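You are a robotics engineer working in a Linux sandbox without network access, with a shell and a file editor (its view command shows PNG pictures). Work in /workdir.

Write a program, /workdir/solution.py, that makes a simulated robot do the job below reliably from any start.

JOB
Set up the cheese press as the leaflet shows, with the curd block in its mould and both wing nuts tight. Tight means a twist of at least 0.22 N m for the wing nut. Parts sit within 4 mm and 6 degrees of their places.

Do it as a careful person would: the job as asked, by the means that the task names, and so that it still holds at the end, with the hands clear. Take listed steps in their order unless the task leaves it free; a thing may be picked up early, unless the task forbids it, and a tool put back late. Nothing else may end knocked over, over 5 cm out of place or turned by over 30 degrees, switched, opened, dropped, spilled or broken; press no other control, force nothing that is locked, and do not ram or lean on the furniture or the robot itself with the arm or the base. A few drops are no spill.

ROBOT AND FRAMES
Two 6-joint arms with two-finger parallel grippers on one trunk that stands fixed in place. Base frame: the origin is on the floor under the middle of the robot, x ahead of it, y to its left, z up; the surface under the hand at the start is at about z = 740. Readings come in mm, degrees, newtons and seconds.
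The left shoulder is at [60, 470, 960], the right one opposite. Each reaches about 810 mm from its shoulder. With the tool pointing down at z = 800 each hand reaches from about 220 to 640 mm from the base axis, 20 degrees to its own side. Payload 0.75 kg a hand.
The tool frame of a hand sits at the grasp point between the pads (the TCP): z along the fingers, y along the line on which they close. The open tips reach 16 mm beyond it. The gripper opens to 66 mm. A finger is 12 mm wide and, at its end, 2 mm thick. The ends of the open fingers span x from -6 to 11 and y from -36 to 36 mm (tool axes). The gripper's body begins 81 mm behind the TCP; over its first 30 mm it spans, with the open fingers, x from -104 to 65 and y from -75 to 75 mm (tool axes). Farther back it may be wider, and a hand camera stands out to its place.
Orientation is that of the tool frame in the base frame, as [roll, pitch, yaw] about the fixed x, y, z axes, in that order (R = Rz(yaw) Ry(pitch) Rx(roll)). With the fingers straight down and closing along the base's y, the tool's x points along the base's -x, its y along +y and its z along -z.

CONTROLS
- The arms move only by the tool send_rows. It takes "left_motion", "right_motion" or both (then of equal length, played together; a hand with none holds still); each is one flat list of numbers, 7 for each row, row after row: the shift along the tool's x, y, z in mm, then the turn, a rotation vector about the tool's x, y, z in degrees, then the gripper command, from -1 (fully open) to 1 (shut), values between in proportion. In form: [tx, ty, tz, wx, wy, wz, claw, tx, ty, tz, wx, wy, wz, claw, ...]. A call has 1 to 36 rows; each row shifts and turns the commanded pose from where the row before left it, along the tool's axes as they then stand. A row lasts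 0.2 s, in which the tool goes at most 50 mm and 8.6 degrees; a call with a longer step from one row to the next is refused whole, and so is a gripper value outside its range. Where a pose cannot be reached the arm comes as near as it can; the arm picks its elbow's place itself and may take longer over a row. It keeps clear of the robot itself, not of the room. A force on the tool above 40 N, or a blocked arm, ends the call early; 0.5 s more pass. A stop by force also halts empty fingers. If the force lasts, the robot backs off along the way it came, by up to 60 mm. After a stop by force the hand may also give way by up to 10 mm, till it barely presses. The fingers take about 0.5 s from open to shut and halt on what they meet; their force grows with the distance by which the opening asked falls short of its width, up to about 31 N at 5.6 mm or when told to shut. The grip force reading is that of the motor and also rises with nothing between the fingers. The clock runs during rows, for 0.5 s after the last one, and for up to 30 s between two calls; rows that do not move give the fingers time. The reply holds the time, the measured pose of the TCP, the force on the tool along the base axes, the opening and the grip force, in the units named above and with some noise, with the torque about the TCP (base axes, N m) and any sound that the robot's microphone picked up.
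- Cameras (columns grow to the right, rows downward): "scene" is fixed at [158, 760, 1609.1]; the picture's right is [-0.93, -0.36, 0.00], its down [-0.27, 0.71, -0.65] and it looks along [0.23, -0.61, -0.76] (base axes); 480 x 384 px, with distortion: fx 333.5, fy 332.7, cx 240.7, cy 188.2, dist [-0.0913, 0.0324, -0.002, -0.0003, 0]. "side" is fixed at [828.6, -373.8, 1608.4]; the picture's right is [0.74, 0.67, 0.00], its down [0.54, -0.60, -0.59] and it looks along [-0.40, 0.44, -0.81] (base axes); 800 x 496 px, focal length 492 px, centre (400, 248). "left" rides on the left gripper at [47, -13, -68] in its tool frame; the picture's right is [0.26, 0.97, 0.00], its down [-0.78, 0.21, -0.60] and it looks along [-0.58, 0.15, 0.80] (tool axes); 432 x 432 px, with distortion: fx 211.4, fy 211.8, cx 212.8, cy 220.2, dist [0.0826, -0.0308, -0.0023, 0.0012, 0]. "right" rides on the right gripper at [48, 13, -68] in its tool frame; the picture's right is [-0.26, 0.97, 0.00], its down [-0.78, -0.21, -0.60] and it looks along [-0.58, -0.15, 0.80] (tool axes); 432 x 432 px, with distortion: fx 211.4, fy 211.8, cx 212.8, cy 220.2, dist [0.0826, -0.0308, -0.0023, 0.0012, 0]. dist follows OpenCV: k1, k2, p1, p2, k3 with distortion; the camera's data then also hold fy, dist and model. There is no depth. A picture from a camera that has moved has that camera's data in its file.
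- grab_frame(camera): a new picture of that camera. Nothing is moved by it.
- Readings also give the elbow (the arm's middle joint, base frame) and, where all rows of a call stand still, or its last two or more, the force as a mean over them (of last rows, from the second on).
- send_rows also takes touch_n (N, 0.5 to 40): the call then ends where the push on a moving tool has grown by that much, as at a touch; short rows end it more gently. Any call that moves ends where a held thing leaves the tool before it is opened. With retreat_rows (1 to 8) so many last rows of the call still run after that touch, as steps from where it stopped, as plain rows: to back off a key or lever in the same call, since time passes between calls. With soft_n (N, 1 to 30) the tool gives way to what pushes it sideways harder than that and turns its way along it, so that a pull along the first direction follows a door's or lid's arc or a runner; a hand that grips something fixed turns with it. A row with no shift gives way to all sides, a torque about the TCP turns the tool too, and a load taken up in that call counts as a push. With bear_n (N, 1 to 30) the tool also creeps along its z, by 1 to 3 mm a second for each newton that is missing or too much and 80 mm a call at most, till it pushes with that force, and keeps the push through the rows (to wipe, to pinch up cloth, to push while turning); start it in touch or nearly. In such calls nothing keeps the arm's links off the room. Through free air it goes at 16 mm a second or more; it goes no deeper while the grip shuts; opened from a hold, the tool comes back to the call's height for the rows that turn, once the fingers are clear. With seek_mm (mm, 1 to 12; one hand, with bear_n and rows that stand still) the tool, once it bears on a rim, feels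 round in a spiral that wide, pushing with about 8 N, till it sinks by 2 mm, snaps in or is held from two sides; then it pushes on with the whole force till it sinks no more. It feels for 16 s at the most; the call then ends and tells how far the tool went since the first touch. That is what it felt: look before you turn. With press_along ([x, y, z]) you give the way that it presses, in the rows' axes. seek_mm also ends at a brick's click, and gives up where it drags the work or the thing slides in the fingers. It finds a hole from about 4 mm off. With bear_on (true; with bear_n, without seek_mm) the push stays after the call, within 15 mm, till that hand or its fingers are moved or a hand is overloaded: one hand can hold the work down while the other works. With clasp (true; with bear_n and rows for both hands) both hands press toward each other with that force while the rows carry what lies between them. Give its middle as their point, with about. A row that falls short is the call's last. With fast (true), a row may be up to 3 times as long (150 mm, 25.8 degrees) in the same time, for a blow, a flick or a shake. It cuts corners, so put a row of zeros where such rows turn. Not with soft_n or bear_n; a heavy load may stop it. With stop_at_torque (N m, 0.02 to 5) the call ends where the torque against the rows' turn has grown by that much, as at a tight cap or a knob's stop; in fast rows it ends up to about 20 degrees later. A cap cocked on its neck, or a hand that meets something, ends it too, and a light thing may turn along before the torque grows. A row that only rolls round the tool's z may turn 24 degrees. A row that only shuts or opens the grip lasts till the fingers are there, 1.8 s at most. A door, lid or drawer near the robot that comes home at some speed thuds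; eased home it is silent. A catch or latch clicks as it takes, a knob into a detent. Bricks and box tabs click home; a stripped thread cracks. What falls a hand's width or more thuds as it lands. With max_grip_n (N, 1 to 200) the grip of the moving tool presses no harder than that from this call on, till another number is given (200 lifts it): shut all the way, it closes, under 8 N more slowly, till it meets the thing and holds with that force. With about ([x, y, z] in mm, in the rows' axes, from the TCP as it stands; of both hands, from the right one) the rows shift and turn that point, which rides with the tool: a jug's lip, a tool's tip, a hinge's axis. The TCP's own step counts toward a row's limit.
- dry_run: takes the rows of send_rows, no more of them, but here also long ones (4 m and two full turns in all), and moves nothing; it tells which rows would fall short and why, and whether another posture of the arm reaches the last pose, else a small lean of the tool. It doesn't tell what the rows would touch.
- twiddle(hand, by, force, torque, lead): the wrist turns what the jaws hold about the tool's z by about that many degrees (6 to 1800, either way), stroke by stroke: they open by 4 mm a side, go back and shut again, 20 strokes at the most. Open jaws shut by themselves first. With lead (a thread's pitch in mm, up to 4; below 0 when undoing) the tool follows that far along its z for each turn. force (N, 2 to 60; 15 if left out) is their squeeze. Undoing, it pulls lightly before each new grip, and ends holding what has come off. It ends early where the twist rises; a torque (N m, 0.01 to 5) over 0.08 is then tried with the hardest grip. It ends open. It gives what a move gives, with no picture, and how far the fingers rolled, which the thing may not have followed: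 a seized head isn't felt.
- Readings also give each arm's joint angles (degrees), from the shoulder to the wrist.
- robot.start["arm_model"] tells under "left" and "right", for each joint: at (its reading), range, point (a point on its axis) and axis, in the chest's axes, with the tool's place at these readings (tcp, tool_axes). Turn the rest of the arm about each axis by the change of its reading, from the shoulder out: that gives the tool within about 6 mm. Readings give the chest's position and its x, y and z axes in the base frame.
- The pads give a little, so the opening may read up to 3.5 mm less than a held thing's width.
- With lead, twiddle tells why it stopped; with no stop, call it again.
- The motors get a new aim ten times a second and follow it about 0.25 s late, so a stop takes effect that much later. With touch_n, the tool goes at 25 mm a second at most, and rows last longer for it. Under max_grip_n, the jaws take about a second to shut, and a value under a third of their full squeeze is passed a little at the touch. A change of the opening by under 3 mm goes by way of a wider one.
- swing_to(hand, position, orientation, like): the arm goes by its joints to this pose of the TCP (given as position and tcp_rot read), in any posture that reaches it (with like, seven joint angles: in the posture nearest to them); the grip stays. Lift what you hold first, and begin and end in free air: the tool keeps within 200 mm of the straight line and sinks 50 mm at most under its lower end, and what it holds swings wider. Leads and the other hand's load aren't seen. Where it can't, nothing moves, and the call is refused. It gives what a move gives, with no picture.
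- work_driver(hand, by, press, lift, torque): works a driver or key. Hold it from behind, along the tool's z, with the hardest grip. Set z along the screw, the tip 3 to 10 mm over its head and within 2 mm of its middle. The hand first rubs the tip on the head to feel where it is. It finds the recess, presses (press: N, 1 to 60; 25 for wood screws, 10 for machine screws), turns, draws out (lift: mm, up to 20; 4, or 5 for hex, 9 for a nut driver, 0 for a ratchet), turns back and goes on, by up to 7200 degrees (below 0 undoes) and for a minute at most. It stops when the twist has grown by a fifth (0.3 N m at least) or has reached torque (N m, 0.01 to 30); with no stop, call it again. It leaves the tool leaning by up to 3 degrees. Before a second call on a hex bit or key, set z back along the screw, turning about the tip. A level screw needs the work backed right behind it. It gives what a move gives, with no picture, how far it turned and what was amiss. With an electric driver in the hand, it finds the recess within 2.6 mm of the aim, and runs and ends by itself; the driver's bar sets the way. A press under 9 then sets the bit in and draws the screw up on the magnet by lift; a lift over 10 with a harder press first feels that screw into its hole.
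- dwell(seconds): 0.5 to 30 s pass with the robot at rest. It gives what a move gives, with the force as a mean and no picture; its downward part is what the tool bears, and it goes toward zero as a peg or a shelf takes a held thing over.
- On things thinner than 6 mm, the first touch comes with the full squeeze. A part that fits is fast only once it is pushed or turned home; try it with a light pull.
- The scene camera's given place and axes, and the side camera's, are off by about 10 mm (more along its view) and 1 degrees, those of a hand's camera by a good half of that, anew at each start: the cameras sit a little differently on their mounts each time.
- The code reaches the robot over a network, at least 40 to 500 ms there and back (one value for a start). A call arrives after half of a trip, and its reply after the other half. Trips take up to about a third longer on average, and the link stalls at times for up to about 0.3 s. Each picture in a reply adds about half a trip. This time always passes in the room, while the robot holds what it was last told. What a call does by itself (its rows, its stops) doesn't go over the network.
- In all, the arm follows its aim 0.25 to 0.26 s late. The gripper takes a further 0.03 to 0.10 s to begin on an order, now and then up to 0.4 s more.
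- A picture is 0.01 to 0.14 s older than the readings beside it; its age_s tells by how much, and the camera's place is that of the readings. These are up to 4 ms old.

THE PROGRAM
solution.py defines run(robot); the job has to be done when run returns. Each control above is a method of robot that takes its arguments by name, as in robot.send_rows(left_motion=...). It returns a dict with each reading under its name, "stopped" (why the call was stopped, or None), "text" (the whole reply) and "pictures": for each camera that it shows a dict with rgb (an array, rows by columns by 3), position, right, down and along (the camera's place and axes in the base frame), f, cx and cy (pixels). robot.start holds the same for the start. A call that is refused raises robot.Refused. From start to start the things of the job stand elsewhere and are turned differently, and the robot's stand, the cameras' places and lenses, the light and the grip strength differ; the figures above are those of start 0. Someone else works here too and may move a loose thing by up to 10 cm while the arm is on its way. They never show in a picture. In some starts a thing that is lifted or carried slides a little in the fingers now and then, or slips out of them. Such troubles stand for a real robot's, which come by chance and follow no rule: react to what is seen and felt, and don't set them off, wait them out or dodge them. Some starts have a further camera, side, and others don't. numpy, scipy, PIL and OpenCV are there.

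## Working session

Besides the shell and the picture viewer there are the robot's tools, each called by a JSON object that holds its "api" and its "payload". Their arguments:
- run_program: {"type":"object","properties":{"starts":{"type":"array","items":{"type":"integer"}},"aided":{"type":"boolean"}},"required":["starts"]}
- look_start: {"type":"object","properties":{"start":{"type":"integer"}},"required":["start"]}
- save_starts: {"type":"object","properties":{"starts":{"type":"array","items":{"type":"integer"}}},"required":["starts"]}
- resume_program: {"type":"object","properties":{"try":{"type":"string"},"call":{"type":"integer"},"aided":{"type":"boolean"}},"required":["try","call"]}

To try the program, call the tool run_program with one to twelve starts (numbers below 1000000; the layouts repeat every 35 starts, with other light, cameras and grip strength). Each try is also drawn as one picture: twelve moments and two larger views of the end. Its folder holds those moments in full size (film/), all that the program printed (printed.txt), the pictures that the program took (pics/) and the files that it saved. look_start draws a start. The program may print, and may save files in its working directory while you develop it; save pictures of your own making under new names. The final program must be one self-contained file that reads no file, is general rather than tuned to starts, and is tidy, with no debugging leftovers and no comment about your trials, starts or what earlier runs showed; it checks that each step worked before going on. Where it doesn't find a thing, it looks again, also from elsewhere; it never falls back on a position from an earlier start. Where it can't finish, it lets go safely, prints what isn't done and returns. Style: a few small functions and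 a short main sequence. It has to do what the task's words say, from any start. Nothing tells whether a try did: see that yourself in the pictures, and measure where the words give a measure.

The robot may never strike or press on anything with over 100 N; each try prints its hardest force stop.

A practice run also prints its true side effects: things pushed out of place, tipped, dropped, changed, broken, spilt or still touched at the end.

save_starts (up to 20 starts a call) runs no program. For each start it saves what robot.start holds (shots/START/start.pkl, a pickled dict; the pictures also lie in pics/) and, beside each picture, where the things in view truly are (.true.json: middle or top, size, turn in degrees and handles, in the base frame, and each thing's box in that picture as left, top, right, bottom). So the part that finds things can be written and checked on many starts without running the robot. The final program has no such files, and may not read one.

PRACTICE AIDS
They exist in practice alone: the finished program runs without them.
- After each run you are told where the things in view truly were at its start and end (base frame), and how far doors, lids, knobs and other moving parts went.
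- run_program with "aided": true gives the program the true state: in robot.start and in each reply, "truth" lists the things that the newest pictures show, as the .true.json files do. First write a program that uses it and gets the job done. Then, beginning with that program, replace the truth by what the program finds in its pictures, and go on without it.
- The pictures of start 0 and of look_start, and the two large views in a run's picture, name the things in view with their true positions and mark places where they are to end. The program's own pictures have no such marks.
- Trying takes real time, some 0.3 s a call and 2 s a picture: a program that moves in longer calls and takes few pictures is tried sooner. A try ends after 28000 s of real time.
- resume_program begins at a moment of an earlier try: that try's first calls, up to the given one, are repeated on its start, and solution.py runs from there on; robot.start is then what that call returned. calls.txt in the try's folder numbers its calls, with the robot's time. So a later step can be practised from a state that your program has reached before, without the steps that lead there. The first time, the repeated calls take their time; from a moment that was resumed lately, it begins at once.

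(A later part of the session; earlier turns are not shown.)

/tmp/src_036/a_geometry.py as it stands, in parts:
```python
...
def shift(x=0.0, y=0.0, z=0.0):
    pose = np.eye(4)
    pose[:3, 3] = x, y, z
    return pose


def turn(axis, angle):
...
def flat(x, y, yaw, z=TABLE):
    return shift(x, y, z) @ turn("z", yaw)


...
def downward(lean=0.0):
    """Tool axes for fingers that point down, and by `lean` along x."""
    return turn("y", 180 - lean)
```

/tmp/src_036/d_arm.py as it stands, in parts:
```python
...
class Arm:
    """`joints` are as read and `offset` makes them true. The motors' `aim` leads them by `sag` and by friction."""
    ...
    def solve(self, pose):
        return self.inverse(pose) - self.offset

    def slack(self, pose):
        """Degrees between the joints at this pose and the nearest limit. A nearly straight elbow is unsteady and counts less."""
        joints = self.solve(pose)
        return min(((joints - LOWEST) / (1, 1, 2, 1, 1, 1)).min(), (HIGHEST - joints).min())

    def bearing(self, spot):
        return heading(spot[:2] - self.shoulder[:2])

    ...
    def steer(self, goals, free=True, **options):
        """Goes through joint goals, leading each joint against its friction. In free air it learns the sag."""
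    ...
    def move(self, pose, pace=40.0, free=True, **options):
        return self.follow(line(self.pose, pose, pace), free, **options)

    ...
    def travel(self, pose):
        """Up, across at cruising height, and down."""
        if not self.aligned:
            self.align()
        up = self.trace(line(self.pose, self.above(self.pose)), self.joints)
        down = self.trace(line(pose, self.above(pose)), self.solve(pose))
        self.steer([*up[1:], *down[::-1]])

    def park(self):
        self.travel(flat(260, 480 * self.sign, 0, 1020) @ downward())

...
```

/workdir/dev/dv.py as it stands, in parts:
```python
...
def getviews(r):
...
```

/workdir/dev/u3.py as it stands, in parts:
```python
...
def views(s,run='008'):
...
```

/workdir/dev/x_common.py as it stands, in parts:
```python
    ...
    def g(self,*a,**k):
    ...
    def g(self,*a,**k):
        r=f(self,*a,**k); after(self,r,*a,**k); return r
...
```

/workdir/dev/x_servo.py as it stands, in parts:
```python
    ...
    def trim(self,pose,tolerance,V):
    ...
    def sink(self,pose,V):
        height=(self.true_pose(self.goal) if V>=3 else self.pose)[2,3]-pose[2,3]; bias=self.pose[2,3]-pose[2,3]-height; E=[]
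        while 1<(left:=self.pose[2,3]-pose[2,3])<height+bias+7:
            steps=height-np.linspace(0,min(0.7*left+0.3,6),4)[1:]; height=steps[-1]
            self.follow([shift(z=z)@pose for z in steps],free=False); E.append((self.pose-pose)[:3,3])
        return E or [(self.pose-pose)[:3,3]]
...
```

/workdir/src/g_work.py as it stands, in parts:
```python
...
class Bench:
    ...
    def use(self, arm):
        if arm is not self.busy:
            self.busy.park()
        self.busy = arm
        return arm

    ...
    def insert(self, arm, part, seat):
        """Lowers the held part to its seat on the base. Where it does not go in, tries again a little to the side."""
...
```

```bash
cd /workdir; cat dev/x_common.py; cat dev/i1.py; cat dev/build.sh dev/mm.sh; cat dev/ed.py; cat dev/p3.py; cat dev/x_lie.py; ls runs | tail -30
```

```text
# ---- dev helpers
import sys,pickle,os,time,functools,traceback
np.set_printoptions(suppress=True,linewidth=200,precision=1)
CALL_CAP=1300
def desc(T): return '(%.0f,%.0f,%.0f|%.0f t%.0f)'%(*T[:3,3],heading(T[:,0]),np.degrees(np.arccos(min(1,abs(T[2,2])))))
def vec(v): return '['+' '.join('%.1f'%x for x in v)+']'
_log=open('trace.txt','w',buffering=1); _d=[0]; _calls=[0]; _pics=[]
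def log(*a): print('%4d'%_calls[0],' '*_d[0],*a,file=_log)
def fmt(x):
    if isinstance(x,Part): return x.kind+desc(x.pose)
    if isinstance(x,Arm): return x.side[0].upper()
    if isinstance(x,Carry): return f'{x.arm.side[0].upper()}{np.degrees(np.arccos(min(1,-x.hold[2,2]))):.0f} c{x.cost:.1f} ->'+desc(x.goal)
    if isinstance(x,Tow): return f'{x.arm.side[0].upper()} c{x.cost:.1f} ->'+desc(x.track[-1])
    if isinstance(x,np.ndarray): return desc(x) if x.shape==(4,4) else vec(x)
    if isinstance(x,(View,list,tuple,dict,Bench,np.random.Generator)): return ''
    return getattr(x,'__name__',None) or str(x)
def traced(cls,name,quiet=False):
    f=getattr(cls,name)
    @functools.wraps(f)
    def g(self,*a,**k):
        if name=='persist': save(self,'state_%d.pkl'%_calls[0])
        log(name,*[fmt(x) for x in a if not quiet]); _d[0]+=1
        try: r=f(self,*a,**k)
        except Exception as e:
            if not hasattr(e,'seen'): e.seen=1; log('!!',type(e).__name__,str(e)[:150],'' if isinstance(e,(Mishap,Stuck)) else traceback.format_exc())
            raise
        finally: _d[0]-=1
        if r is False: log(name,'FAILED')
        if name=='relocate': log(' at',fmt(a[0]),vec(apply(a[0].pose,a[0].shape.middle)),{(tuple(t['centre']),t['yaw'],t['tilt']) for v in _pics[-3:] for k,t in v.truth if k==a[0].kind})
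        if name=='survey': log(*[fmt(p) for p in self.parts],*[vec(a.offset) for a in self.arms])
        return r
    setattr(cls,name,g)
_hunt=hunt
def hunt(views,part,known,*a):
    F=_hunt(views,part,known,*a)
    with open('hunts.seq','ab') as f: pickle.dump(dict(kind=part.kind,views=[v.n for v in views],known=[(o.kind,o.pose,o.seat is not None) for o in known],args=a,found=F[:3]),f)
    log('hunt',[v.n for v in views],*['%.2f'%s+desc(p) for s,p in F[:3]])
    for v in views: v.items=[(part.kind,F[0][1])]
    return F
for n in ('persist','survey','relocate','pick','tow','push','withdraw','stand_up'):
    if hasattr(Bench,n): traced(Bench,n)
for n in ('put_down','insert','start_thread','straddle','tighten'): traced(Bench,n,True)
def _wrap(cls,name,after):
    f=getattr(cls,name)
    def g(self,*a,**k):
        r=f(self,*a,**k); after(self,r,*a,**k); return r
    setattr(cls,name,g)
def _read(self,r,reply):
    if reply is not self.robot.start: _calls[0]+=1
    if _calls[0]>CALL_CAP: log('CAP'); raise SystemExit
    self.reply=reply
    if 'sound' in reply and reply['sound'] or 'icrophone' in reply['text']: log('SOUND',reply.get('sound'),reply['text'][-200:])
    if self.stopped: log('STOP',self.side,(reply['stopped'] or [l for l in reply['text'].split('\n') if 'out of reach' in l][0])[:150])
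_wrap(Arm,'read',_read)
_KIND={'press base':'base','drain grid':'grid','cheese mould':'mould','curd block':'curd','press block':'block','cross bar':'bar','spacer sleeve':'sleeve','wing nut':'nut','curd board':'board','leaflet':'leaflet'}
_MID=dict(base=87.5,grid=6,mould=25,curd=20,block=20,bar=9,sleeve=10,nut=12,board=6,leaflet=130)
class _Spy:
    def __init__(s,r): s.r=r; s.reply={}
    def grab_frame(s,**k): s.reply=s.r.grab_frame(**k); return s.reply
_look0=Arm.look
def _look(self):
    r=self.robot; self.robot=s=_Spy(r)
    try: v=_look0(self)
    finally: self.robot=r
    _calls[0]+=1; v.n=_calls[0]; v.items=[]; v.truth=[(_KIND.get(t['name']),t) for t in s.reply.get('truth',[])]; _pics.append(v)
    while len(_pics)>7: _store(_pics.pop(0))
    return v
Arm.look=_look
def true_rel(view,kind,pose,base):
    T=[t for k,t in view.truth if k==kind]; B=[t for k,t in view.truth if k=='base']
    if not T or not B: return ''
    mid=apply(pose,(0,0,_MID[kind])); t=min(T,key=lambda t:norm(t['centre']-mid)); b=B[0]
    yaw=min((b['yaw']+d for d in(0,180)),key=lambda y:abs((y-heading(base[:,0])+180)%360-180))
    tr=apply(inv(flat(*b['centre'][:2],yaw)),t['centre']); be=apply(inv(base),mid)
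    return 'true'+vec(tr-(0,0,_MID[kind]))+' y%d t%d'%((t['yaw']-yaw+90)%180-90,t['tilt'])+' err'+vec(be-tr)
def spy(name,label):
    f=getattr(Bench,name)
    def g(self,view,part,*a,**k):
        p=part.pose; q=[]; global sight; s0=sight
        def s1(*a,**k): r=s0(*a,**k); q.append((a[1],r)); return r
        sight=s1
        try: r=f(self,view,part,*a,**k)
        finally:
            sight=s0; b=max((s for k,s in q if k==part.kind),key=lambda s:s.quality)
            if name=='is_seated': p=self.base.pose@a[0]
            H=[h for h in self.parts if h.hold is not None]
            x=true_rel(view,part.kind,b.pose,self.base.pose) if name=='is_seated' else true_rel(view,H[0].kind,H[0].pose,self.base.pose) if H and part.kind=='base' else ''
            log(label,part.kind,vec(untwist(inv(p)@b.pose)),'q%.2f sh%.2f'%(b.quality,b.share),x); view.items.append((part.kind,b.pose))
        if r is not None and not r: log('MISS',[(t['centre'],t['yaw'],t['tilt']) for k,t in view.truth if k==part.kind])
        return r
    setattr(Bench,name,g)
spy('refit','see'); spy('is_seated','CHECK'); spy('sight_nut','NUT')
_inspect=Bench.inspect
def inspect(self,arm,part):
    h=part.hold; q=[]; f0=View.fit
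    def f1(*a,**k): r=f0(*a,**k); q.append(r); return r
    View.fit=f1
    try: return _inspect(self,arm,part)
    finally:
        View.fit=f0; log('held',vec(untwist(h@inv(part.hold))),'w',arm.width,'q%.2f'%max([s.quality for s in q if s.pose is part.pose]+[0]),true_rel(_pics[-1],part.kind,part.pose,self.base.pose)); _pics[-1].items.append((part.kind,part.pose))
Bench.inspect=inspect
def F(a): return vec(a.reply[a.side+'_wrist_force'])
def _trim(self,r,pose,tolerance):
    if tolerance<.55 or norm((self.pose-pose)[:2,3])>tolerance: log('trimmed',vec(self.pose[:3,3]-pose[:3,3]))
_wrap(Arm,'trim',_trim)
_wrap(Arm,'align',lambda self,r: log('aligned',self.aligned,vec(self.goal-self.joints),vec(self.sag)))
_wrap(Arm,'sink',lambda self,r,pose: log('sunk',vec(self.pose[:3,3]-pose[:3,3]),'F',F(self)))
def st(a): return 'j6 %.1f '%a.joints[5]+vec(a.pose[:3,3])+' F'+F(a)+' M%.2f lag %.1f w%.1f'%(a.torque[2],(a.aim-a.joints)[5],a.width)
_wrap(Bench,'advance',lambda self,r,nut,*b,**k: log('roll %.0f'%nut.turned,st(nut.arm)))
def _fol(self,r,poses,free=True,**k):
    f=sys._getframe(2).f_code.co_name; g=sys._getframe(3).f_code.co_name
    if f in('tighten','wriggle','start_thread') or g=='start_thread' and f=='move': log(' ',f[:5],st(self))
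_wrap(Arm,'follow',_fol)
def _store(v):
    if hasattr(v,'rgb'):
        with open('views.seq','ab') as f: pickle.dump(dict(n=v.n,rgb=v.rgb,f=v.focal[0],fy=v.focal[1],cx=v.centre[0],cy=v.centre[1],dist=v.dist,pose=v.pose,blind=v.blind>.1,items=v.items,truth=v.truth,side=v.arm.side,joints=v.joints),f)
def dump():
    while _pics: _store(_pics.pop(0))
def save(b,name):
    pickle.dump(([{k:v for k,v in vars(a).items() if k not in('robot','reply')} for a in b.arms],[{k:(b.arms.index(v) if k=='arm' else v) for k,v in vars(p).items() if k not in('shape','sightings')} for p in b.parts],b.arms.index(b.busy)),open(name,'wb'))
def restore(robot,name):
    A,P,i=pickle.load(open(name,'rb')); b=Bench.__new__(Bench); b.robot=robot; b.arms=[]; b.parts=[]
    for d in A: a=Arm.__new__(Arm); vars(a).update(d); a.robot=robot; a.read(robot.start); b.arms.append(a)
    for d in P:
        q=Part(d['kind'],d['pose']); vars(q).update(d); b.parts.append(q)
        if 'arm' in d: q.arm=b.arms[d['arm']]
    b.busy=b.arms[i]; return b
_run=run
def run(robot):
    try: _run(robot)
    except SystemExit: print('call cap')
    finally: log('cpu %.0f'%time.process_time()); dump()
# replay all held-part inspections with the present code: i1.py kind(s) runs...
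import sys,os; os.environ['OMP_NUM_THREADS']='1'; sys.path.insert(0,'/workdir/dev')
from dv import *
import re
load('d_arm','e_scene','e_hunt','f_plan','g_work',g=globals())
MID=dict(base=87.5,grid=6,mould=25,curd=20,block=20,bar=9,sleeve=10,nut=12)
def cases(runs):
    out=[]
    for f in sorted(sum((glob.glob(f'/workdir/runs/{r}*/views.seq') for r in runs),[])):
        r=f.split('/')[-2].replace('_start','_'); c=f'/tmp/held_{r}.pkl'
        if not os.path.exists(c):
            V=getviews(r); S=sorted(glob.glob(f.replace('views.seq','state_*.pkl')),key=lambda s:int(s.split('_')[-1][:-4])); A=pickle.load(open(S[-1],'rb'))[0]; C=[]; cur=None
            for l in open(f.replace('views.seq','trace.txt')):
                w=l.split()
                if len(w)>1 and w[1]=='insert': cur=[]; C.append(cur)
                if len(w)>1 and w[1]=='held' and cur is not None and int(w[0]) in V:
                    n=int(w[0]); d=V[n]; ch=np.array(re.search(r'\[(.*?)\]',l)[1].split(),float); k,p=[it for it in d['items'] if it[0]!='base'][0]
                    base=[it[1] for m in sorted(V) if m<=n for it in V[m]['items'] if it[0]=='base'][-1]
                    cur.append(dict(r=r,n=n,view=d,kind=k,old=p,believed=p@inv(twist(ch)),base=base,mount=A[d['side']=='right']['mount']))
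            pickle.dump([x for x in C if x],open(c,'wb'))
        out+=pickle.load(open(c,'rb'))
    return out
def error(c,pose):
    T=[t for k,t in c['view']['truth'] if k==c['kind']]; B=[t for k,t in c['view']['truth'] if k=='base']
    if not T or not B: return None
    mid=apply(pose,(0,0,MID[c['kind']])); t=min(T,key=lambda t:norm(t['centre']-mid)); b=B[0]
    yaw=min((b['yaw']+d for d in(0,180)),key=lambda y:abs((y-heading(c['base'][:,0])+180)%360-180))
    return np.r_[apply(inv(c['base']),mid)-apply(inv(flat(*b['centre'][:2],yaw)),t['centre']),tilt(pose[:,2])-t['tilt']]
class FakeArm: pass
def mkview(d): v=View(d); v.pose=d['pose']; v.blind=d['blind'].astype(np.float32); return v
def replay(seq):
    b=Bench.__new__(Bench); kind=seq[0]['kind']; part=Part(kind,None); res=[]
    for i,c in enumerate(seq):
        v=mkview(c['view']); a=FakeArm(); a.look=lambda:v; a.pose=v.pose@inv(c['mount']); order=['grid','mould','curd','block','bar']
        b.parts=[Part('base',c['base'])]+[Part(k,seat_on(c['base'],k,0)) for k in order[:order.index(kind) if kind in order else 5]]+[part]
        for p in b.parts[1:-1]: p.seat=inv(c['base'])@p.pose
        if i==0: part.hold=inv(c['believed'])@a.pose
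        q=[]; f0=View.fit
        def f1(*a,**k): r=f0(*a,**k); q.append(r); return r
        View.fit=f1
        try: b.inspect(a,part); m=''
        except Mishap: m='MISHAP'
        View.fit=f0; res.append((c,error(c,c['old']),error(c,part.pose),max([s.quality for s in q if s.pose is part.pose]+[0]),m,part.pose))
        if m: break
    return res
if __name__=='__main__':
    from multiprocessing import Pool
    kinds=sys.argv[1].split(','); C=[s for s in cases(sys.argv[2:]) if s[0]['kind'] in kinds]
    def job(i): return [(c['r'],c['n'],c['kind'],*x) for c,*x in replay(C[i])]
    R=sum(Pool(2).map(job,range(len(C))),[]); pickle.dump(R,open('/tmp/i1.pkl','wb'))
    for k in kinds:
        X=[x for x in R if x[2]==k and x[3] is not None]; O,N=np.array([x[3] for x in X]),np.array([x[4] for x in X])
        print(k,len(X),'rms old',np.sqrt((O**2).mean(0)),'new',np.sqrt((N**2).mean(0)),'q',np.percentile([x[5] for x in X],(0,5,50)))
        for x in X:
            if x[6] or max(abs(x[3]).max(),abs(x[4]).max())>3: print('  ',x[0],x[1],x[3].round(1),x[4].round(1),'q%.2f'%x[5],x[6])
#!/bin/bash
# build.sh [extra files...] -> solution.py
cd /workdir; cat src/a_geometry.py src/b_shapes.py src/c_view.py src/d_arm.py src/e_scene.py src/e_hunt.py src/f_plan.py src/g_work.py "$@" > solution.py; python3 -c "import ast;ast.parse(open('solution.py').read())"
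#!/bin/bash
# mm.sh starts... : mock on two cores, compact output
cd /workdir; a=(); b=(); i=0; for s in "$@"; do if ((i++%2)); then b+=($s); else a+=($s); fi; done
timeout 570 python3 dev/mock1.py ${a[@]} > /tmp/m0.txt 2>&1 & : > /tmp/m1.txt; [ -n "$b" ] && timeout 570 python3 dev/mock1.py ${b[@]} > /tmp/m1.txt 2>&1; wait
cat /tmp/m0.txt /tmp/m1.txt | uniq | sed 's/The press is set up./ok/; s/Not done.*//; s/Trying again/T/' | paste -sd' ' | sed 's/} /}\n/g; s/\.0//g' | tr -s ' ' | sort -n | cut -c1-170
def sub(p,*pairs):
    p=p if '/' in p else '/workdir/src/'+p.replace('.py','')+'.py'; s=open(p).read()
    for a,b in zip(pairs[::2],pairs[1::2]):
        assert a in s,(p,a); s=s.replace(a,b)
    open(p,'w').write(s)
def func(p,name,new):
    """replace a whole function/method (by name) with new text"""
    import re
    p=p if '/' in p else '/workdir/src/'+p.replace('.py','')+'.py'; s=open(p).read()
    m=re.search(r'^( *)(?:@[^\n]*\n *)*def '+name+r'\(',s,re.M); assert m,name
    d=s.index('def '+name+'(',m.start()); ind=len(m.group(1))
    e=re.compile(r'\n+(?= {0,%d}\S)'%ind).search(s,d); end=e.start() if e else len(s.rstrip('\n'))
    open(p,'w').write(s[:m.start()]+new.strip('\n')+s[end:])
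# lying nuts: how many steps until upright?  p3.py seed count
exec(open('/workdir/dev/pl.py').read())
A,P,i=pickle.load(open('/workdir/runs/036_start83/state_508.pkl','rb')); b=Bench.__new__(Bench); b.arms=[]
for x in A: a=Arm.__new__(Arm); vars(a).update(x); b.arms.append(a)
b.parts=[]
for d in P:
    if d['kind']!='nut': q=Part(d['kind'],d['pose']); q.seat=d['seat']; b.parts.append(q)
g=np.random.default_rng(int(sys.argv[1])); kind='nut'
def lie(x,y,yaw,t):
    p=flat(x,y,yaw)@turn('x',t); return shift(z=-bottoms(SHAPES[kind],p))@p
for n in range(int(sys.argv[2])):
    while 1:
        p=Part(kind,lie(g.uniform(220,600),g.uniform(-450,450),g.uniform(0,360),g.choice((90,120))))
        if gap(p.shape,p.pose,solids(b.parts))>2: break
    others=solids(b.parts); out=[desc(p.pose),'gap%.0f'%gap(p.shape,p.pose,others)]; t=time.time()
    for k in range(5):
        w=plan_shift(b.arms,p,plan_taker(b.arms,p,b.base.pose,1),others,[(SHAPES['base'],STATION)])
        if not w: out.append('PUSH'); break
        tool=w.goal@landing(kind,w.hold); pose=tool@inv(w.hold); r=tilt(pose[:,2])
        out.append('| %s c%.0f w%.1f hold%.0f lean%.0f tip%.1f ->%.0f'%(w.arm.side[0],w.cost,w.width,tilt(-w.hold[:,2]),tilt(-(w.source@w.hold)[:,2]),tip_height(w.source@w.hold,66)-TABLE,r))
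        if r<31: break
        p.pose=rested(p.shape,pose); out.append(desc(p.pose))
    print(*out,'%.0fs'%(time.time()-t),flush=True)

# ---- dev: lay nuts and a sleeve on their sides first
CALL_CAP=1700
def topple(b,part,g):
    way=plan_shift(b.arms,part,plan_taker(b.arms,part,STATION,1),solids(b.parts,part),[(SHAPES['base'],STATION)])
    if not way or way.width!=FITS[part.kind].width: return True
    b.pick(part,way); arm=way.arm; opts=[]
    for k in range(300):
        pose=flat(*way.goal[:2,3]+g.normal(size=2)*15,g.uniform(0,360),TABLE+g.uniform(26,40))@turn('x',g.uniform(55,62)); tool=pose@part.hold
        if arm.slack(tool)>6 and arm.slack(shift(z=60)@tool)>4 and tip_height(tool,40)>TABLE+3 and gap(hand(40),tool,solids(b.parts,part)+[PLATFORM])>12 and apply(tool,hand(40).corners)[:,2].min()>TABLE+4: opts.append(tool)
    if not opts: b.put_down(arm,part,way.goal); return True
    tool=opts[0]; b.carry(arm,part,shift(z=40)@tool); arm.move(tool,10); log('TOPPLE',part.kind,desc(tool@inv(part.hold)))
    part.pose,part.hold,arm.least_width=arm.pose@inv(part.hold),None,-math.inf
    arm.grip(OPEN,max_grip_n=200); arm.lift(80); return True
_fetch=Bench.install; _done=[]
def install(self,kind,side=0):
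    if kind=='sleeve' and not _done:
        _done.append(1); g=np.random.default_rng(int(self.robot.start['pictures']['scene']['rgb'].sum()))
        for p in self.loose('nut'): self.persist(topple,self,p,g)
        self.recover()
    return _fetch(self,kind,side)
Bench.install=install
032_start60
033_start61
033_start62
033_start63
033_start64
033_start65
034_start70
034_start72
034_start74
034_start77
034_start82
034_start89
035_start70
035_start72
035_start74
035_start77
035_start82
035_start89
036_start83
036_start86
036_start87
036_start88
036_start91
036_start92
037_start23
037_start24
037_start25
037_start27
037_start28
037_start30
```

```bash
cd /workdir; grep -n "" runs/037_start30/trace.txt | awk '$2>=185 && $2<=240' | cut -c1-190 | head -70; for r in runs/03[457]_start*; do grep -A14 "persist install curd" $r/trace.txt | grep -c . >/dev/null; done
```

```text
62: 185    sunk [-0.4 -0.2 0.3] F [0.6 -0.5 2.5]
63: 187   insert
64: 189    held [-1.5 -0.4 0.8 0.4 -0.9 0.4] w 45.9 q0.67 true[2.5 3.1 137.0] y0 t4 err[-0.2 0.5 1.1]
65: 189    see base [0.1 0.3 -0.0 0.0 0.0 -0.1] q0.44 sh0.09 true[2.5 3.1 137.0] y0 t4 err[-0.3 0.2 1.2]
66: 191    held [1.4 0.2 -1.5 -0.6 -2.4 -0.7] w 45.9 q0.61 true[0.9 -2.0 104.0] y-1 t2 err[-0.5 -0.1 -0.4]
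67: 191    see base [0.0 -0.3 0.0 0.1 -0.0 -0.0] q0.61 sh0.14 true[0.9 -2.0 104.0] y-1 t2 err[-0.4 0.2 -0.4]
68: 191    sunk [1.1 2.3 -1.2] F [0.4 -2.3 0.8]
69: 198    trimmed [-0.2 -0.8 -2.4]
70: 202    sunk [-0.8 -3.0 0.8] F [-0.2 -0.4 0.0]
71: 203    held [-0.8 -0.2 0.9 0.0 1.4 0.2] w 45.9 q0.65 true[-1.7 2.7 78.0] y0 t2 err[0.1 0.6 0.3]
72: 218   see base [-0.2 1.3 -1.1 0.1 0.0 0.5] q0.10 sh0.29 
73: 218   MISS [([335.0, -51.0, 827.0], -51.0, 0)]
74: 218   CHECK curd [2.4 -0.8 0.1 -0.1 -0.4 -0.1] q0.73 sh0.82 true[-2.8 -0.3 47.0] y0 t0 err[0.5 1.1 0.1]
75: 218  persist install block
76: 221   see base [2.5 1.8 0.6 -0.3 -0.3 0.3] q0.64 sh0.47 
77: 221   pick block(465,-188,740|58 t0) R0 c0.5 ->(342,-53,825|129 t0)
78: 223    see block [-0.1 -0.0 -0.4 -1.0 -0.9 -0.1] q0.71 sh1.00 
79: 228    sunk [-0.6 0.8 -1.9] F [-1.1 -0.4 1.8]
80: 231   insert
81: 233    held [-0.6 -0.1 0.8 0.7 0.5 -0.1] w 21.3 q0.51 true[0.8 -0.6 136.0] y0 t1 err[0.1 -0.0 1.7]
82: 233    see base [0.3 -0.2 -0.0 0.1 -0.0 0.1] q0.50 sh0.31 true[0.8 -0.6 136.0] y0 t1 err[-0.0 0.3 1.7]
83: 235    held [0.0 0.3 -1.7 0.7 -0.1 -0.0] w 21.3 q0.48 true[1.6 -1.3 111.0] y0 t1 err[-0.3 0.9 0.1]
84: 235    see base [-0.2 -0.0 0.2 0.0 -0.1 -0.0] q0.49 sh0.32 true[1.6 -1.3 111.0] y0 t1 err[0.1 0.9 -0.1]
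85: 237    sunk [-0.4 -0.3 0.9] F [0.6 1.9 0.7]
86: 237    trimmed [-0.4 -0.3 0.9]
```

```bash
cd /workdir; for r in runs/03[57]_start*; do echo $r; awk '/persist install curd/{f=1} /persist install block/{f=0} f' $r/trace.txt | grep -E "sunk|trimmed|CHECK|held" | tail -6 | cut -c1-150; done
```

```text
runs/035_start70
 291    held [-0.0 -0.1 0.0 -0.1 -0.0 -0.0] w 45.9 q0.57 true[-2.0 -1.0 104.0] y-1 t1 err[1.6 -0.2 -1.0]
 292    sunk [-2.0 0.4 -10.6] F [1.7 -3.2 -0.4]
 295    trimmed [-0.0 -0.0 -10.9]
 296    sunk [1.0 0.9 -6.0] F [1.8 -1.5 -0.4]
 297    held [0.1 -0.1 -0.0 -0.0 -0.1 -0.0] w 45.9 q0.53 true[-2.6 3.2 76.0] y0 t1 err[2.3 -1.0 -0.2]
 306   CHECK curd [-0.8 0.1 0.9 -0.1 -1.2 0.0] q0.52 sh0.78 true[-0.4 -2.2 47.0] y0 t0 err[-0.9 2.3 0.9]
runs/035_start72
 289    held [-0.1 -0.2 0.5 0.2 1.4 0.4] w 46.3 q0.62 true[1.8 2.4 107.0] y0 t1 err[-1.2 0.7 -0.5]
 290    sunk [-2.2 -1.2 -6.6] F [2.8 -4.7 -0.8]
 297    trimmed [0.6 0.7 -7.8]
 302    sunk [1.5 -1.1 0.3] F [0.1 -0.9 -0.5]
 303    held [0.3 0.1 -0.5 -0.6 -0.7 -0.2] w 46.3 q0.54 true[1.0 -2.0 81.0] y0 t1 err[-1.5 0.2 -0.6]
 307   CHECK curd [-0.2 -0.9 -2.2 -0.0 0.1 -0.3] q0.69 sh0.80 true[1.4 0.2 47.0] y-1 t0 err[-1.3 0.7 -2.2]
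runs/035_start74
 180    held [0.2 -0.0 -0.3 -0.3 -0.4 -0.3] w 46.1 q0.65 true[1.0 -3.5 113.0] y0 t1 err[-0.4 0.2 -0.4]
 182    sunk [0.1 0.7 0.4] F [1.4 -1.2 -0.1]
 189    trimmed [-0.9 0.7 -2.4]
 193    sunk [-0.2 -1.5 0.3] F [0.9 -0.3 -0.2]
 194    held [-0.0 -0.1 0.1 -0.1 0.1 0.0] w 46.1 q0.70 true[0.6 0.8 80.0] y0 t1 err[-0.3 -0.1 -0.4]
 197   CHECK curd [-0.6 -1.6 -1.3 -0.1 -0.0 -0.1] q0.63 sh0.83 true[0.6 0.8 47.0] y0 t0 err[0.0 0.8 -1.3]
runs/035_start77
 356    held [-0.3 0.1 0.3 0.6 0.6 0.2] w 46.5 q0.62 true[1.8 2.4 111.0] y0 t3 err[-0.4 -0.6 1.1]
 359    sunk [-0.4 -0.4 -0.3] F [0.3 0.1 -0.6]
 366    trimmed [0.3 0.8 -3.6]
 369    sunk [0.2 -0.8 0.2] F [-0.8 0.4 -0.1]
 370    held [1.7 0.5 -1.8 -0.2 -2.2 -0.6] w 46.5 q0.59 true[0.4 2.2 79.0] y0 t2 err[0.1 0.4 -1.1]
 375   CHECK curd [-1.4 0.6 -1.5 -0.0 -0.0 -0.7] q0.67 sh1.00 true[-0.2 1.4 47.0] y0 t0 err[-1.2 -0.8 -1.5]
runs/035_start82
 280    sunk [1.8 -0.3 0.9] F [0.8 -1.1 -0.6]
 286    trimmed [0.4 0.2 -2.5]
 292    sunk [1.1 -0.6 -0.4] F [0.3 -1.2 0.5]
 293    held [0.0 -0.1 0.0 -0.2 -0.2 -0.1] w 45.8 q0.58 true[1.2 1.6 77.0] y0 t0 err[-0.3 -0.1 -0.2]
 300    trimmed [1.0 0.2 -4.7]
 305   CHECK curd [-0.5 -1.2 0.7 0.0 0.0 0.1] q0.65 sh0.79 true[2.0 1.0 47.0] y0 t0 err[-2.5 -2.3 0.7]
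runs/035_start89
 291    held [-0.0 -0.1 0.1 0.1 0.0 -0.1] w 45.7 q0.62 true[0.1 3.6 108.0] y0 t2 err[-4.7 -0.7 0.3]
 292    sunk [0.3 3.2 -9.6] F [2.1 -4.0 -1.2]
 296    trimmed [-0.0 -0.5 -7.0]
 299    sunk [0.1 -0.9 0.6] F [0.3 -0.4 -0.4]
 300    held [0.0 0.1 0.0 0.1 0.0 0.1] w 45.7 q0.64 true[2.2 -0.3 77.0] y0 t2 err[-3.3 -0.1 0.4]
 306   CHECK curd [0.5 -1.1 -5.3 -0.8 -1.0 0.2] q0.45 sh0.80 true[1.1 -2.0 47.0] y1 t0 err[-0.9 1.1 -5.3]
runs/037_start23
 236    held [-1.7 -0.1 2.0 -0.4 2.7 -0.5] w 45.9 q0.43 true[0.8 4.4 121.0] y0 t4 err[-0.1 -0.5 -0.4]
 238    sunk [-0.9 1.5 -1.8] F [4.4 -7.5 -3.0]
 240    trimmed [-0.3 0.1 -0.8]
 243    sunk [-0.4 0.1 0.7] F [2.9 -5.0 -1.5]
 244    held [-0.7 -0.4 0.8 0.1 1.0 0.4] w 45.9 q0.50 true[0.6 0.8 84.0] y0 t2 err[-1.6 -0.2 0.8]
 253   CHECK curd [-0.2 0.6 2.4 0.2 -0.3 0.3] q0.45 sh1.00 true[1.6 -1.2 47.0] y-2 t0 err[-1.9 1.7 2.4]
runs/037_start24
 327    sunk [2.1 0.5 0.2] F [1.3 -2.0 -0.2]
 334    trimmed [-0.2 -0.5 -3.3]
 338    sunk [0.7 -2.6 -0.8] F [-0.1 0.0 -0.5]
 339    held [0.0 -0.1 -0.2 -0.3 -0.9 -0.4] w 45.8 q0.61 true[-1.1 2.0 82.0] y0 t2 err[-0.6 0.1 -1.3]
 346    trimmed [0.4 1.3 -7.2]
 351   CHECK curd [-1.2 -0.3 -0.8 -0.1 0.1 -0.4] q0.51 sh0.77 true[0.9 3.0 47.0] y0 t0 err[0.3 -2.7 -0.8]
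runs/037_start25
 216    held [-0.1 -0.3 0.2 -0.2 0.1 0.1] w 45.7 q0.52 true[-0.1 1.4 114.0] y-1 t1 err[-0.5 1.0 -0.4]
 217    sunk [-0.3 0.6 -1.5] F [0.7 -2.9 -1.0]
 220    trimmed [0.4 0.2 0.8]
 226    sunk [0.5 -0.3 -2.0] F [-1.3 1.5 -1.0]
 227    held [0.7 0.5 -0.8 -0.3 -0.7 -0.4] w 45.7 q0.51 true[2.2 -0.6 80.0] y-1 t1 err[-2.4 0.4 -0.7]
 230   CHECK curd [-0.2 0.1 -1.3 0.0 -0.2 0.7] q0.50 sh0.87 true[0.0 0.0 47.0] y0 t0 err[0.3 -0.1 -1.3]
runs/037_start27
 245    held [-0.0 -0.1 0.0 0.1 0.2 0.2] w 45.9 q0.55 true[-0.9 -4.4 120.0] y0 t2 err[-0.2 0.2 -0.6]
 250    sunk [2.2 0.2 0.5] F [0.5 -0.6 0.2]
 255    trimmed [-0.1 0.2 -3.9]
 260    sunk [1.1 -1.2 -2.0] F [0.2 -1.4 0.1]
 261    held [0.1 0.1 -0.3 -0.5 -0.5 -0.5] w 45.9 q0.55 true[0.8 -0.6 81.0] y-1 t2 err[-1.0 0.0 -1.4]
 272   CHECK curd [-0.9 0.3 2.0 0.2 -0.8 -0.4] q0.49 sh0.86 true[-1.0 2.0 47.0] y0 t0 err[2.2 -2.3 2.0]
runs/037_start28
 274    held [0.5 0.1 -0.6 -0.3 -0.9 -0.4] w 46.0 q0.68 true[3.3 -2.3 112.0] y0 t0 err[-0.9 0.3 -0.3]
 275    sunk [-1.2 0.7 0.6] F [-0.3 -1.2 -0.1]
 278    trimmed [0.1 -0.4 -1.6]
 283    sunk [1.6 -1.5 -0.6] F [-1.3 1.5 -1.5]
 284    held [-0.5 -0.3 0.7 0.3 1.0 0.2] w 46.0 q0.62 true[0.8 -0.6 79.0] y0 t1 err[-1.5 1.0 -0.6]
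 290   CHECK curd [-1.8 -1.8 -2.3 0.1 0.1 0.2] q0.43 sh0.75 true[-2.1 3.9 47.0] y0 t0 err[3.9 -2.1 -2.3]
runs/037_start30
 191    held [1.4 0.2 -1.5 -0.6 -2.4 -0.7] w 45.9 q0.61 true[0.9 -2.0 104.0] y-1 t2 err[-0.5 -0.1 -0.4]
 191    sunk [1.1 2.3 -1.2] F [0.4 -2.3 0.8]
 198    trimmed [-0.2 -0.8 -2.4]
 202    sunk [-0.8 -3.0 0.8] F [-0.2 -0.4 0.0]
 203    held [-0.8 -0.2 0.9 0.0 1.4 0.2] w 45.9 q0.65 true[-1.7 2.7 78.0] y0 t2 err[0.1 0.6 0.3]
 218   CHECK curd [2.4 -0.8 0.1 -0.1 -0.4 -0.1] q0.73 sh0.82 true[-2.8 -0.3 47.0] y0 t0 err[0.5 1.1 0.1]
```

```bash
cd /workdir; cat dev/x_servo.py | head -40; cat > dev/x_trim.py <<'E'

def run(robot):
    np.set_printoptions(suppress=True,precision=1,linewidth=200)
    b=Bench(robot); g=np.random.default_rng(1); R={0:[],1:[]}
    n=[0]; r0=Arm.read
    def rd(self,reply): n[0]+=1; r0(self,reply)
    Arm.read=rd
    b.arms[1].park()
    for arm in b.arms:
        b.use(arm)
        for k in range(10):
            pose=flat(337+g.normal()*30,-47+g.normal()*30+(60 if arm.sign>0 else 0),g.uniform(-60,60),g.uniform(945,965))@downward(g.choice((0,0,15)))
            if arm.slack(shift(z=40)@pose)<2: continue
            for v in g.permutation(2):
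                arm.travel(shift(x=20,y=20,z=45)@pose); arm.move(shift(z=36)@pose); arm.steer([arm.solve(shift(z=12)@pose)])
                arm.sink(pose); e0=(arm.pose-pose)[:3,3]; c=n[0]
                if v: arm.way[1:3]=0
                arm.trim(pose,0.5); e1=(arm.pose-pose)[:3,3]; c=n[0]-c
                low=shift(z=-10)@pose; arm.sink(low); e2=(arm.pose-low)[:3,3]
                T=turn('z',-arm.bearing(pose[:2,3]))[:3,:3]
                R[v].append(np.r_[T@e0,T@e1,T@e2,c])
    for v in R:
        X=np.array(R[v]); print(v,len(X),'mean',X.mean(0),'sd',X.std(0)); print(X)
E
dev/build.sh dev/x_trim.py
```

```text
def _run(robot):
    arms=[Arm(robot,s) for s in ('left','right')]; arms[1].park(); rng=np.random.default_rng(1); R={}
    def trim(self,pose,tolerance,V):
        if V>=1: self.way[1:3]=0
        for i in range(7):
            error=(pose-self.pose)[:2,3]
            if norm(error)<tolerance: return i
            slopes=[(self.true_pose(self.joints+step)-self.pose)[:2,3] for step in np.eye(6)[[0,4]]]
            before=self.joints
            self.sag[[0,4]]+=np.clip(np.linalg.solve(np.transpose(slopes),error),-0.3,0.3)
            self.steer([self.goal],free=False)
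            if V>=2:
                way=np.where((abs(self.joints-before)>.04)&np.isin(range(6),(0,4)),np.sign(self.joints-before),self.way)
                self.sag-=FRICTION*(way-self.way); self.way=way
        return 7
    def sink(self,pose,V):
        height=(self.true_pose(self.goal) if V>=3 else self.pose)[2,3]-pose[2,3]; bias=self.pose[2,3]-pose[2,3]-height; E=[]
        while 1<(left:=self.pose[2,3]-pose[2,3])<height+bias+7:
            steps=height-np.linspace(0,min(0.7*left+0.3,6),4)[1:]; height=steps[-1]
            self.follow([shift(z=z)@pose for z in steps],free=False); E.append((self.pose-pose)[:3,3])
        return E or [(self.pose-pose)[:3,3]]
    for a in arms:
        for k in range(4):
            lean=(20,0,10,0)[k]
            for V in range(4):
                T=flat(300,250*a.sign-30,-50 if a.sign>0 else 128-180*(k%2),985 if k else 975)
                T=a.above(flat(310,a.sign*(20,60,40,80)[k],-50*a.sign,950)@downward(lean),0)
                a.travel(a.above(flat(300+60*rng.random(),a.sign*(200+100*rng.random()),-20*a.sign,1000)@downward()))
                a.travel(shift(z=36)@T); a.follow([shift(z=12)@T])
                if a.pose[2,3]>T[2,3]+14: a.move(shift(z=10)@T,10)
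                e1=sink(a,T,V)[-1]; n=trim(a,T,.5,V); e2=(a.pose-T)[:3,3]; E=sink(a,shift(z=-18)@T,V)
                b=turn('z',-a.bearing(T[:2,3]))
                log(a.side[0],k,'V',V,vec(apply(b,e1)),n,vec(apply(b,e2)),*[vec(apply(b,e)) for e in E],vec(a.sag))
                R.setdefault(V,[]).append((e1[2],n,norm(e2[:2]),e2[2]-e1[2],max(norm(e[:2]) for e in E),norm(E[-1][:2]),E[-1][2]))
        a.park()
    np.set_printoptions(precision=2)
    for V,r in R.items(): print(V,'z1,n,lat,creep,maxlat,endlat,zend mean',np.mean(r,0),'sd',np.std(r,0))
```

{"api": "run_program", "payload": {"starts": [0,2,7], "aided": true}}

```text
start 0: the program ran to its end; ended at 564 s after 437 calls; force stops 0; side effects: none; picture: runs/038_start0/film.png
truly, at the start (base frame, mm): press base middle [501.0, 44.0, 827.0], turned 8.0 degrees; drain grid middle [525.0, 228.0, 746.0], turned -131.0 degrees; cheese mould middle [450.0, 363.0, 765.0], turned 28.0 degrees; curd block middle [459.0, 534.0, 772.0], turned 130.0 degrees; press block middle [301.0, -108.0, 760.0], turned -159.0 degrees; cross bar middle [376.0, -235.0, 749.0], turned -2.0 degrees; spacer sleeve middle [551.0, -316.0, 750.0], turned 72.0 degrees; spacer sleeve middle [250.0, 99.0, 750.0], turned -51.0 degrees; wing nut middle [332.0, 134.0, 752.0], turned -102.0 degrees; wing nut middle [548.0, -208.0, 752.0], turned 49.0 degrees
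truly, at the end (base frame, mm): press base middle [501.0, 44.0, 827.0], turned 8.0 degrees; drain grid middle [525.0, 228.0, 746.0], turned -131.0 degrees; cheese mould middle [450.0, 363.0, 765.0], turned 28.0 degrees; curd block middle [459.0, 534.0, 772.0], turned 130.0 degrees; press block middle [301.0, -108.0, 760.0], turned -159.0 degrees; cross bar middle [376.0, -235.0, 749.0], turned -2.0 degrees; spacer sleeve middle [551.0, -316.0, 750.0], turned 72.0 degrees; spacer sleeve middle [250.0, 99.0, 750.0], turned -51.0 degrees; wing nut middle [332.0, 134.0, 752.0], turned -102.0 degrees; wing nut middle [548.0, -208.0, 752.0], turned 49.0 degrees; curd board middle [533.0, 516.0, 746.0], turned -76.0 degrees
0 18 mean [-0.2  0.3 -0.4 -0.1 -0.  -2.5  0.2 -0.1 -0.1  4.3] sd [0.9 1.1 1.  0.4 0.4 2.3 1.2 0.7 1.6 2.6]
[[-0.5  1.1 -0.7  0.1 -0.4  1.1 -0.9 -0.6 -0.5  6. ]
 [-0.5 -0.7  0.8  0.6  0.2  0.6  1.  -0.3 -0.2  7. ]
 [ 0.9 -0.5 -1.4  0.2 -0.4 -6.9 -0.4 -0.6 -1.2  7. ]
 [-0.8  0.  -0.9 -0.3  0.2 -3.3 -0.1  0.6  0.1  1. ]
 [ 1.  -1.4 -0.6 -0.5  0.5 -4.1  1.2  0.2  0.9  7. ]
 [-0.4  0.5  0.4 -0.1  0.  -3.7  1.4  0.2 -1.   7. ]
 [ 0.9  0.  -0.5  0.4 -0.1 -2.3 -1.  -0.4  0.4  1. ]
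 [ 1.  -0.8 -0.9 -0.1 -0.1 -4.2 -0.5  1.  -5.   2. ]
 [ 0.4  2.3  0.7  0.1 -0.2  0.6  0.3 -0.9  0.6  1. ]
 [ 0.2  0.1  0.2  0.2  0.1  0.2 -0.5  0.1 -0.8  0. ]
 [-1.   1.2  0.7 -0.7 -0.8 -3.5 -0.1 -0.8  0.6  7. ]
 [-0.8  1.2 -1.8 -0.1  0.2 -3.5 -1.7 -0.2 -0.7  6. ]
 [-0.6 -0.8 -0.7  0.   0.3 -1.6  0.7  0.7 -0.3  2. ]
 [ 0.   2.4  0.7  0.2 -0.4  0.   0.6 -0.5  0.2  2. ]
 [-0.8  0.6  0.7 -0.9 -0.9 -4.5 -2.2 -1.8  0.4  7. ]
 [-2.5 -1.1 -1.4 -0.6  0.3 -4.3  1.2  0.2  0.3  7. ]
 [-0.8 -0.1 -2.7 -0.1  0.4 -5.1  1.9  0.4  0.7  3. ]
 [ 1.   0.6  0.7 -0.3  0.3 -1.1  2.1  0.4  4.2  4. ]]
1 18 mean [-0.2  0.1  0.3  0.  -0.2 -0.  -0.8  0.  -0.3  3.5] sd [1.  0.7 1.9 0.3 0.5 1.5 1.1 0.8 1.1 2.7]
[[-0.1 -0.4 -0.2 -0.1 -0.4 -0.2 -1.2  1.6 -3.7  0. ]
 [ 0.4 -1.3  0.2  0.1 -0.8 -1.4  0.2 -0.9  0.7  7. ]
 [ 0.5  0.1 -1.2  0.9 -1.1 -0.5 -1.8 -0.6 -0.5  7. ]
 [ 0.6 -0.2 -0.6 -0.3  0.  -3.7 -1.7  1.1  0.4  3. ]
 [-0.6  0.3 -0.5  0.3  0.4 -0.5  0.7 -0.4  0.7  1. ]
 [-0.4  0.6  0.9  0.1 -0.1  0.3 -2.7  0.5  0.3  5. ]
 [-1.  -0.3 -0.3 -0.   0.4 -1.2 -1.6  1.3 -1.2  4. ]
 [ 0.2  1.7 -0.3  0.3  0.  -1.1 -1.8 -0.9 -0.3  2. ]
 [-0.4 -0.5 -1.4 -0.3 -0.2  0.4 -0.8 -0.1 -1.1  2. ]
 [-2.5 -0.1  1.  -0.2  0.8  3.6  0.2  0.9 -0.   7. ]
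 [-0.8  1.2  0.6  0.2 -0.4  0.2 -2.1 -0.4 -0.1  6. ]
 [ 0.5  0.7  0.4  0.  -0.6  0.5 -2.3 -0.9  0.2  7. ]
 [-0.4 -0.1 -0.2 -0.4 -0.1 -0.2 -0.8  0.6  0.6  0. ]
 [-2.1 -0.3  0.8 -0.2  0.3  1.5 -0.3  0.4 -1.   2. ]
 [ 0.2  0.2 -0.2  0.2  0.2 -0.2 -1.  -0.5  0.2  0. ]
 [ 0.7  0.9 -0.7  0.  -0.3 -0.1  0.5 -0.5  0.2  2. ]
 [-0.5  0.2  0.1 -0.3  0.2 -0.1  0.2  0.2 -1.   1. ]
 [ 1.9 -1.3  7.6  0.3 -1.4  2.5  1.5 -1.4  0.9  7. ]]

start 2: the program crashed; ended at 449 s after 392 calls; force stops 0; side effects: none; picture: runs/038_start2/film.png
truly, at the start (base frame, mm): press base middle [480.0, 20.0, 827.0], turned -90.0 degrees; drain grid middle [553.0, 245.0, 746.0], turned -71.0 degrees; cheese mould middle [440.0, 251.0, 765.0], turned -78.0 degrees; curd block middle [333.0, 207.0, 760.0], turned -42.0 degrees; press block middle [354.0, -337.0, 760.0], turned -14.0 degrees; cross bar middle [340.0, -181.0, 749.0], turned 23.0 degrees; spacer sleeve middle [634.0, -334.0, 750.0], turned -97.0 degrees; spacer sleeve middle [330.0, -70.0, 750.0], turned 72.0 degrees; wing nut middle [609.0, 53.0, 752.0], turned -171.0 degrees; wing nut middle [515.0, -265.0, 752.0], turned -113.0 degrees; curd board middle [470.0, 370.0, 746.0], turned -90.0 degrees
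truly, at the end (base frame, mm): press base middle [480.0, 20.0, 827.0], turned -90.0 degrees; drain grid middle [553.0, 245.0, 746.0], turned -71.0 degrees; cheese mould middle [440.0, 251.0, 765.0], turned -78.0 degrees; curd block middle [333.0, 207.0, 760.0], turned -42.0 degrees; press block middle [354.0, -337.0, 760.0], turned -14.0 degrees; cross bar middle [340.0, -181.0, 749.0], turned 23.0 degrees; spacer sleeve middle [634.0, -334.0, 750.0], turned -97.0 degrees; spacer sleeve middle [330.0, -70.0, 750.0], turned 72.0 degrees; wing nut middle [609.0, 53.0, 752.0], turned -171.0 degrees; wing nut middle [515.0, -265.0, 752.0], turned -113.0 degrees; curd board middle [470.0, 370.0, 746.0], turned -90.0 degrees
Traceback (most recent call last):
  File "solution.py", line 1691, in run
    arm.travel(shift(x=20,y=20,z=45)@pose); arm.move(shift(z=36)@pose); arm.steer([arm.solve(shift(z=12)@pose)])
    ~~~~~~~~~~^^^^^^^^^^^^^^^^^^^^^^^^^^^^
  File "solution.py", line 611, in travel
    self.steer([*up[1:], *down[::-1]])
    ~~~~~~~~~~^^^^^^^^^^^^^^^^^^^^^^^^
  File "solution.py", line 519, in steer
    raise Mishap("the arm was held up")
<run_path>.Mishap: the arm was held up

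start 7: the program crashed; ended at 524 s after 370 calls; force stops 0; side effects: none; picture: runs/038_start7/film.png
truly, at the start (base frame, mm): press base middle [496.0, 85.0, 827.0], turned -94.0 degrees; drain grid middle [534.0, 346.0, 746.0], turned 164.0 degrees; cheese mould middle [395.0, 318.0, 765.0], turned 28.0 degrees; curd block middle [536.0, 288.0, 768.0], turned 30.0 degrees; press block middle [530.0, -289.0, 760.0], turned 14.0 degrees; cross bar middle [705.0, -195.0, 749.0], turned 91.0 degrees; spacer sleeve middle [408.0, -87.0, 750.0], turned 23.0 degrees; spacer sleeve middle [462.0, -164.0, 750.0], turned 89.0 degrees; wing nut middle [346.0, 199.0, 752.0], turned -3.0 degrees; wing nut middle [395.0, -190.0, 752.0], turned 66.0 degrees; curd board middle [470.0, 470.0, 746.0], turned -90.0 degrees; leaflet middle [720.0, 193.0, 873.0], turned -86.0 degrees
truly, at the end (base frame, mm): press base middle [496.0, 85.0, 827.0], turned -94.0 degrees; drain grid middle [534.0, 346.0, 746.0], turned 164.0 degrees; cheese mould middle [395.0, 318.0, 765.0], turned 28.0 degrees; curd block middle [536.0, 288.0, 768.0], turned 30.0 degrees; press block middle [530.0, -289.0, 760.0], turned 14.0 degrees; cross bar middle [705.0, -195.0, 749.0], turned 91.0 degrees; spacer sleeve middle [408.0, -87.0, 750.0], turned 23.0 degrees; spacer sleeve middle [462.0, -164.0, 750.0], turned 89.0 degrees; wing nut middle [346.0, 199.0, 752.0], turned -3.0 degrees; wing nut middle [395.0, -190.0, 752.0], turned 66.0 degrees; curd board middle [470.0, 470.0, 746.0], turned -90.0 degrees
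Traceback (most recent call last):
  File "solution.py", line 1691, in run
    arm.travel(shift(x=20,y=20,z=45)@pose); arm.move(shift(z=36)@pose); arm.steer([arm.solve(shift(z=12)@pose)])
    ~~~~~~~~~~^^^^^^^^^^^^^^^^^^^^^^^^^^^^
  File "solution.py", line 611, in travel
    self.steer([*up[1:], *down[::-1]])
    ~~~~~~~~~~^^^^^^^^^^^^^^^^^^^^^^^^
  File "solution.py", line 519, in steer
    raise Mishap("the arm was held up")
<run_path>.Mishap: the arm was held up
```

```bash
cd /workdir; cp -r src /tmp/src_037; cat dev/dv.py; cat > dev/b1.py <<'E'
import sys,os; sys.path.insert(0,'/workdir/dev')
from dv import *
for f in sorted(glob.glob('/workdir/runs/03[4567]*/views.seq')):
    r=f.split('/')[-2].replace('_start','_'); V=getviews(r); out=[r]
    for s in ('left','right'):
        p=[np.percentile(d['rgb'][...,1],80) for d in V.values() if d['side']==s]
        out.append(np.percentile(p,(0,10,50,90,100)).astype(int))
    print(*out)
E
python3 dev/b1.py
```

```text
import pickle,glob,sys,time,json
import numpy as np
np.set_printoptions(suppress=True,linewidth=200,precision=2)
def load(*names,g=None):
    for n in names: exec(compile(open(f'/workdir/src/{n}.py').read(),n,'exec'),g)
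load('a_geometry','b_shapes','c_view',g=globals())
def mosaic(ims,n,f='/workdir/view/a.png'):
    ims=list(ims)
    while len(ims)%n: ims.append(ims[0]*0)
    cv2.imwrite(f,np.vstack([np.hstack(ims[i:i+n]) for i in range(0,len(ims),n)]))
def draw(v,items,size=432,zoom=False,label='',blind=True):
    P=[(v.outline(s,T)[1],c) for s,T,c in items]; c=np.array([215.5,215.5]); r=216
    if zoom and sum(len(p) for p,_ in P):
        uv=np.vstack([p for p,_ in P]); c=(uv.min(0)+uv.max(0))/2; r=np.ptp(uv,axis=0).max()/2+10
    s=size/2/r; M=np.array([[-s,0,size/2+s*c[0]],[0,-s,size/2+s*c[1]]])
    im=v.rgb[...,::-1].copy()
    if blind: im[...,2]=np.clip(im[...,2]+40*v.blind,0,255)
    im=cv2.warpAffine(im,M,(size,size),flags=cv2.INTER_CUBIC if s>=1 else cv2.INTER_AREA)
    for p,col in P:
        for u in p: cv2.circle(im,tuple(((M@np.r_[u,1])*8).round().astype(int).tolist()),5,col,-1,cv2.LINE_AA,3)
    cv2.putText(im,label,(3,size-6),0,.45,(0,0,255),1,cv2.LINE_AA)
    return im
def getviews(r):
    import os
    d=f'/workdir/runs/{r.split("_")[0]}_start{r.split("_")[1]}/'
    if os.path.exists(d+'views.pkl'): return {x['n']:x for x in pickle.load(open(d+'views.pkl','rb'))}
    V={}
    if os.path.exists(d+'views.seq'):
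        with open(d+'views.seq','rb') as f:
            while f.peek(1): x=pickle.load(f); V[x['n']]=x
    return V
def toolpose(r,h): return frame(r[h+'_position'],Rotation.from_euler('xyz',r[h+'_tcp_rot'],degrees=True).as_matrix())
def truth(s):
    T=[]
    for f in glob.glob(f'/workdir/shots/{s%35}/pics/*.true.json'):
        for t in json.load(open(f))['things']:
            if not any(u['name']==t['name'] and u['centre']==t['centre'] for u in T): T.append(t)
    K={'press base':'base','drain grid':'grid','cheese mould':'mould','curd block':'curd','press block':'block','cross bar':'bar','spacer sleeve':'sleeve','wing nut':'nut','curd board':'board','leaflet':'leaflet'}
    return [(K[t['name']],t) for t in T]
034_70 [128 132 141 150 175] [132 140 152 162 169]
034_72 [155 155 162 164 165] [141 143 154 161 172]
034_74 [130 145 154 159 161] [137 137 149 155 155]
034_77 [135 138 154 171 186] [162 164 175 184 186]
034_82 [141 145 160 171 174] [142 143 151 156 158]
034_89 [147 150 162 176 179] [153 154 166 173 177]
035_70 [118 128 138 149 175] [122 131 149 164 169]
035_72 [134 148 161 174 183] [118 129 145 162 172]
035_74 [135 141 154 165 185] [107 116 138 153 163]
035_77 [123 132 143 154 167] [137 153 174 188 201]
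035_82 [139 149 163 174 181] [114 119 140 153 158]
035_89 [144 148 159 171 188] [131 140 156 171 186]
036_83 [141 151 163 172 198] [116 139 165 180 195]
036_86 [ 74  80  89  97 102] [125 138 151 162 169]
036_87 [135 143 152 161 168] [107 129 145 166 191]
036_88 [133 142 150 163 167] [142 169 180 190 208]
036_91 [128 136 148 161 173] [109 120 145 158 174]
036_92 [126 148 158 170 194] [129 141 158 173 201]
037_23 [129 143 155 162 166] [124 139 156 169 182]
037_24 [144 153 169 180 193] [ 75  85  94 101 110]
037_25 [128 132 146 155 162] [108 127 151 168 181]
037_27 [162 166 177 186 192] [131 146 167 181 195]
037_28 [134 144 157 169 173] [136 143 159 174 183]
037_30 [151 156 173 183 188] [140 156 177 195 216]
```

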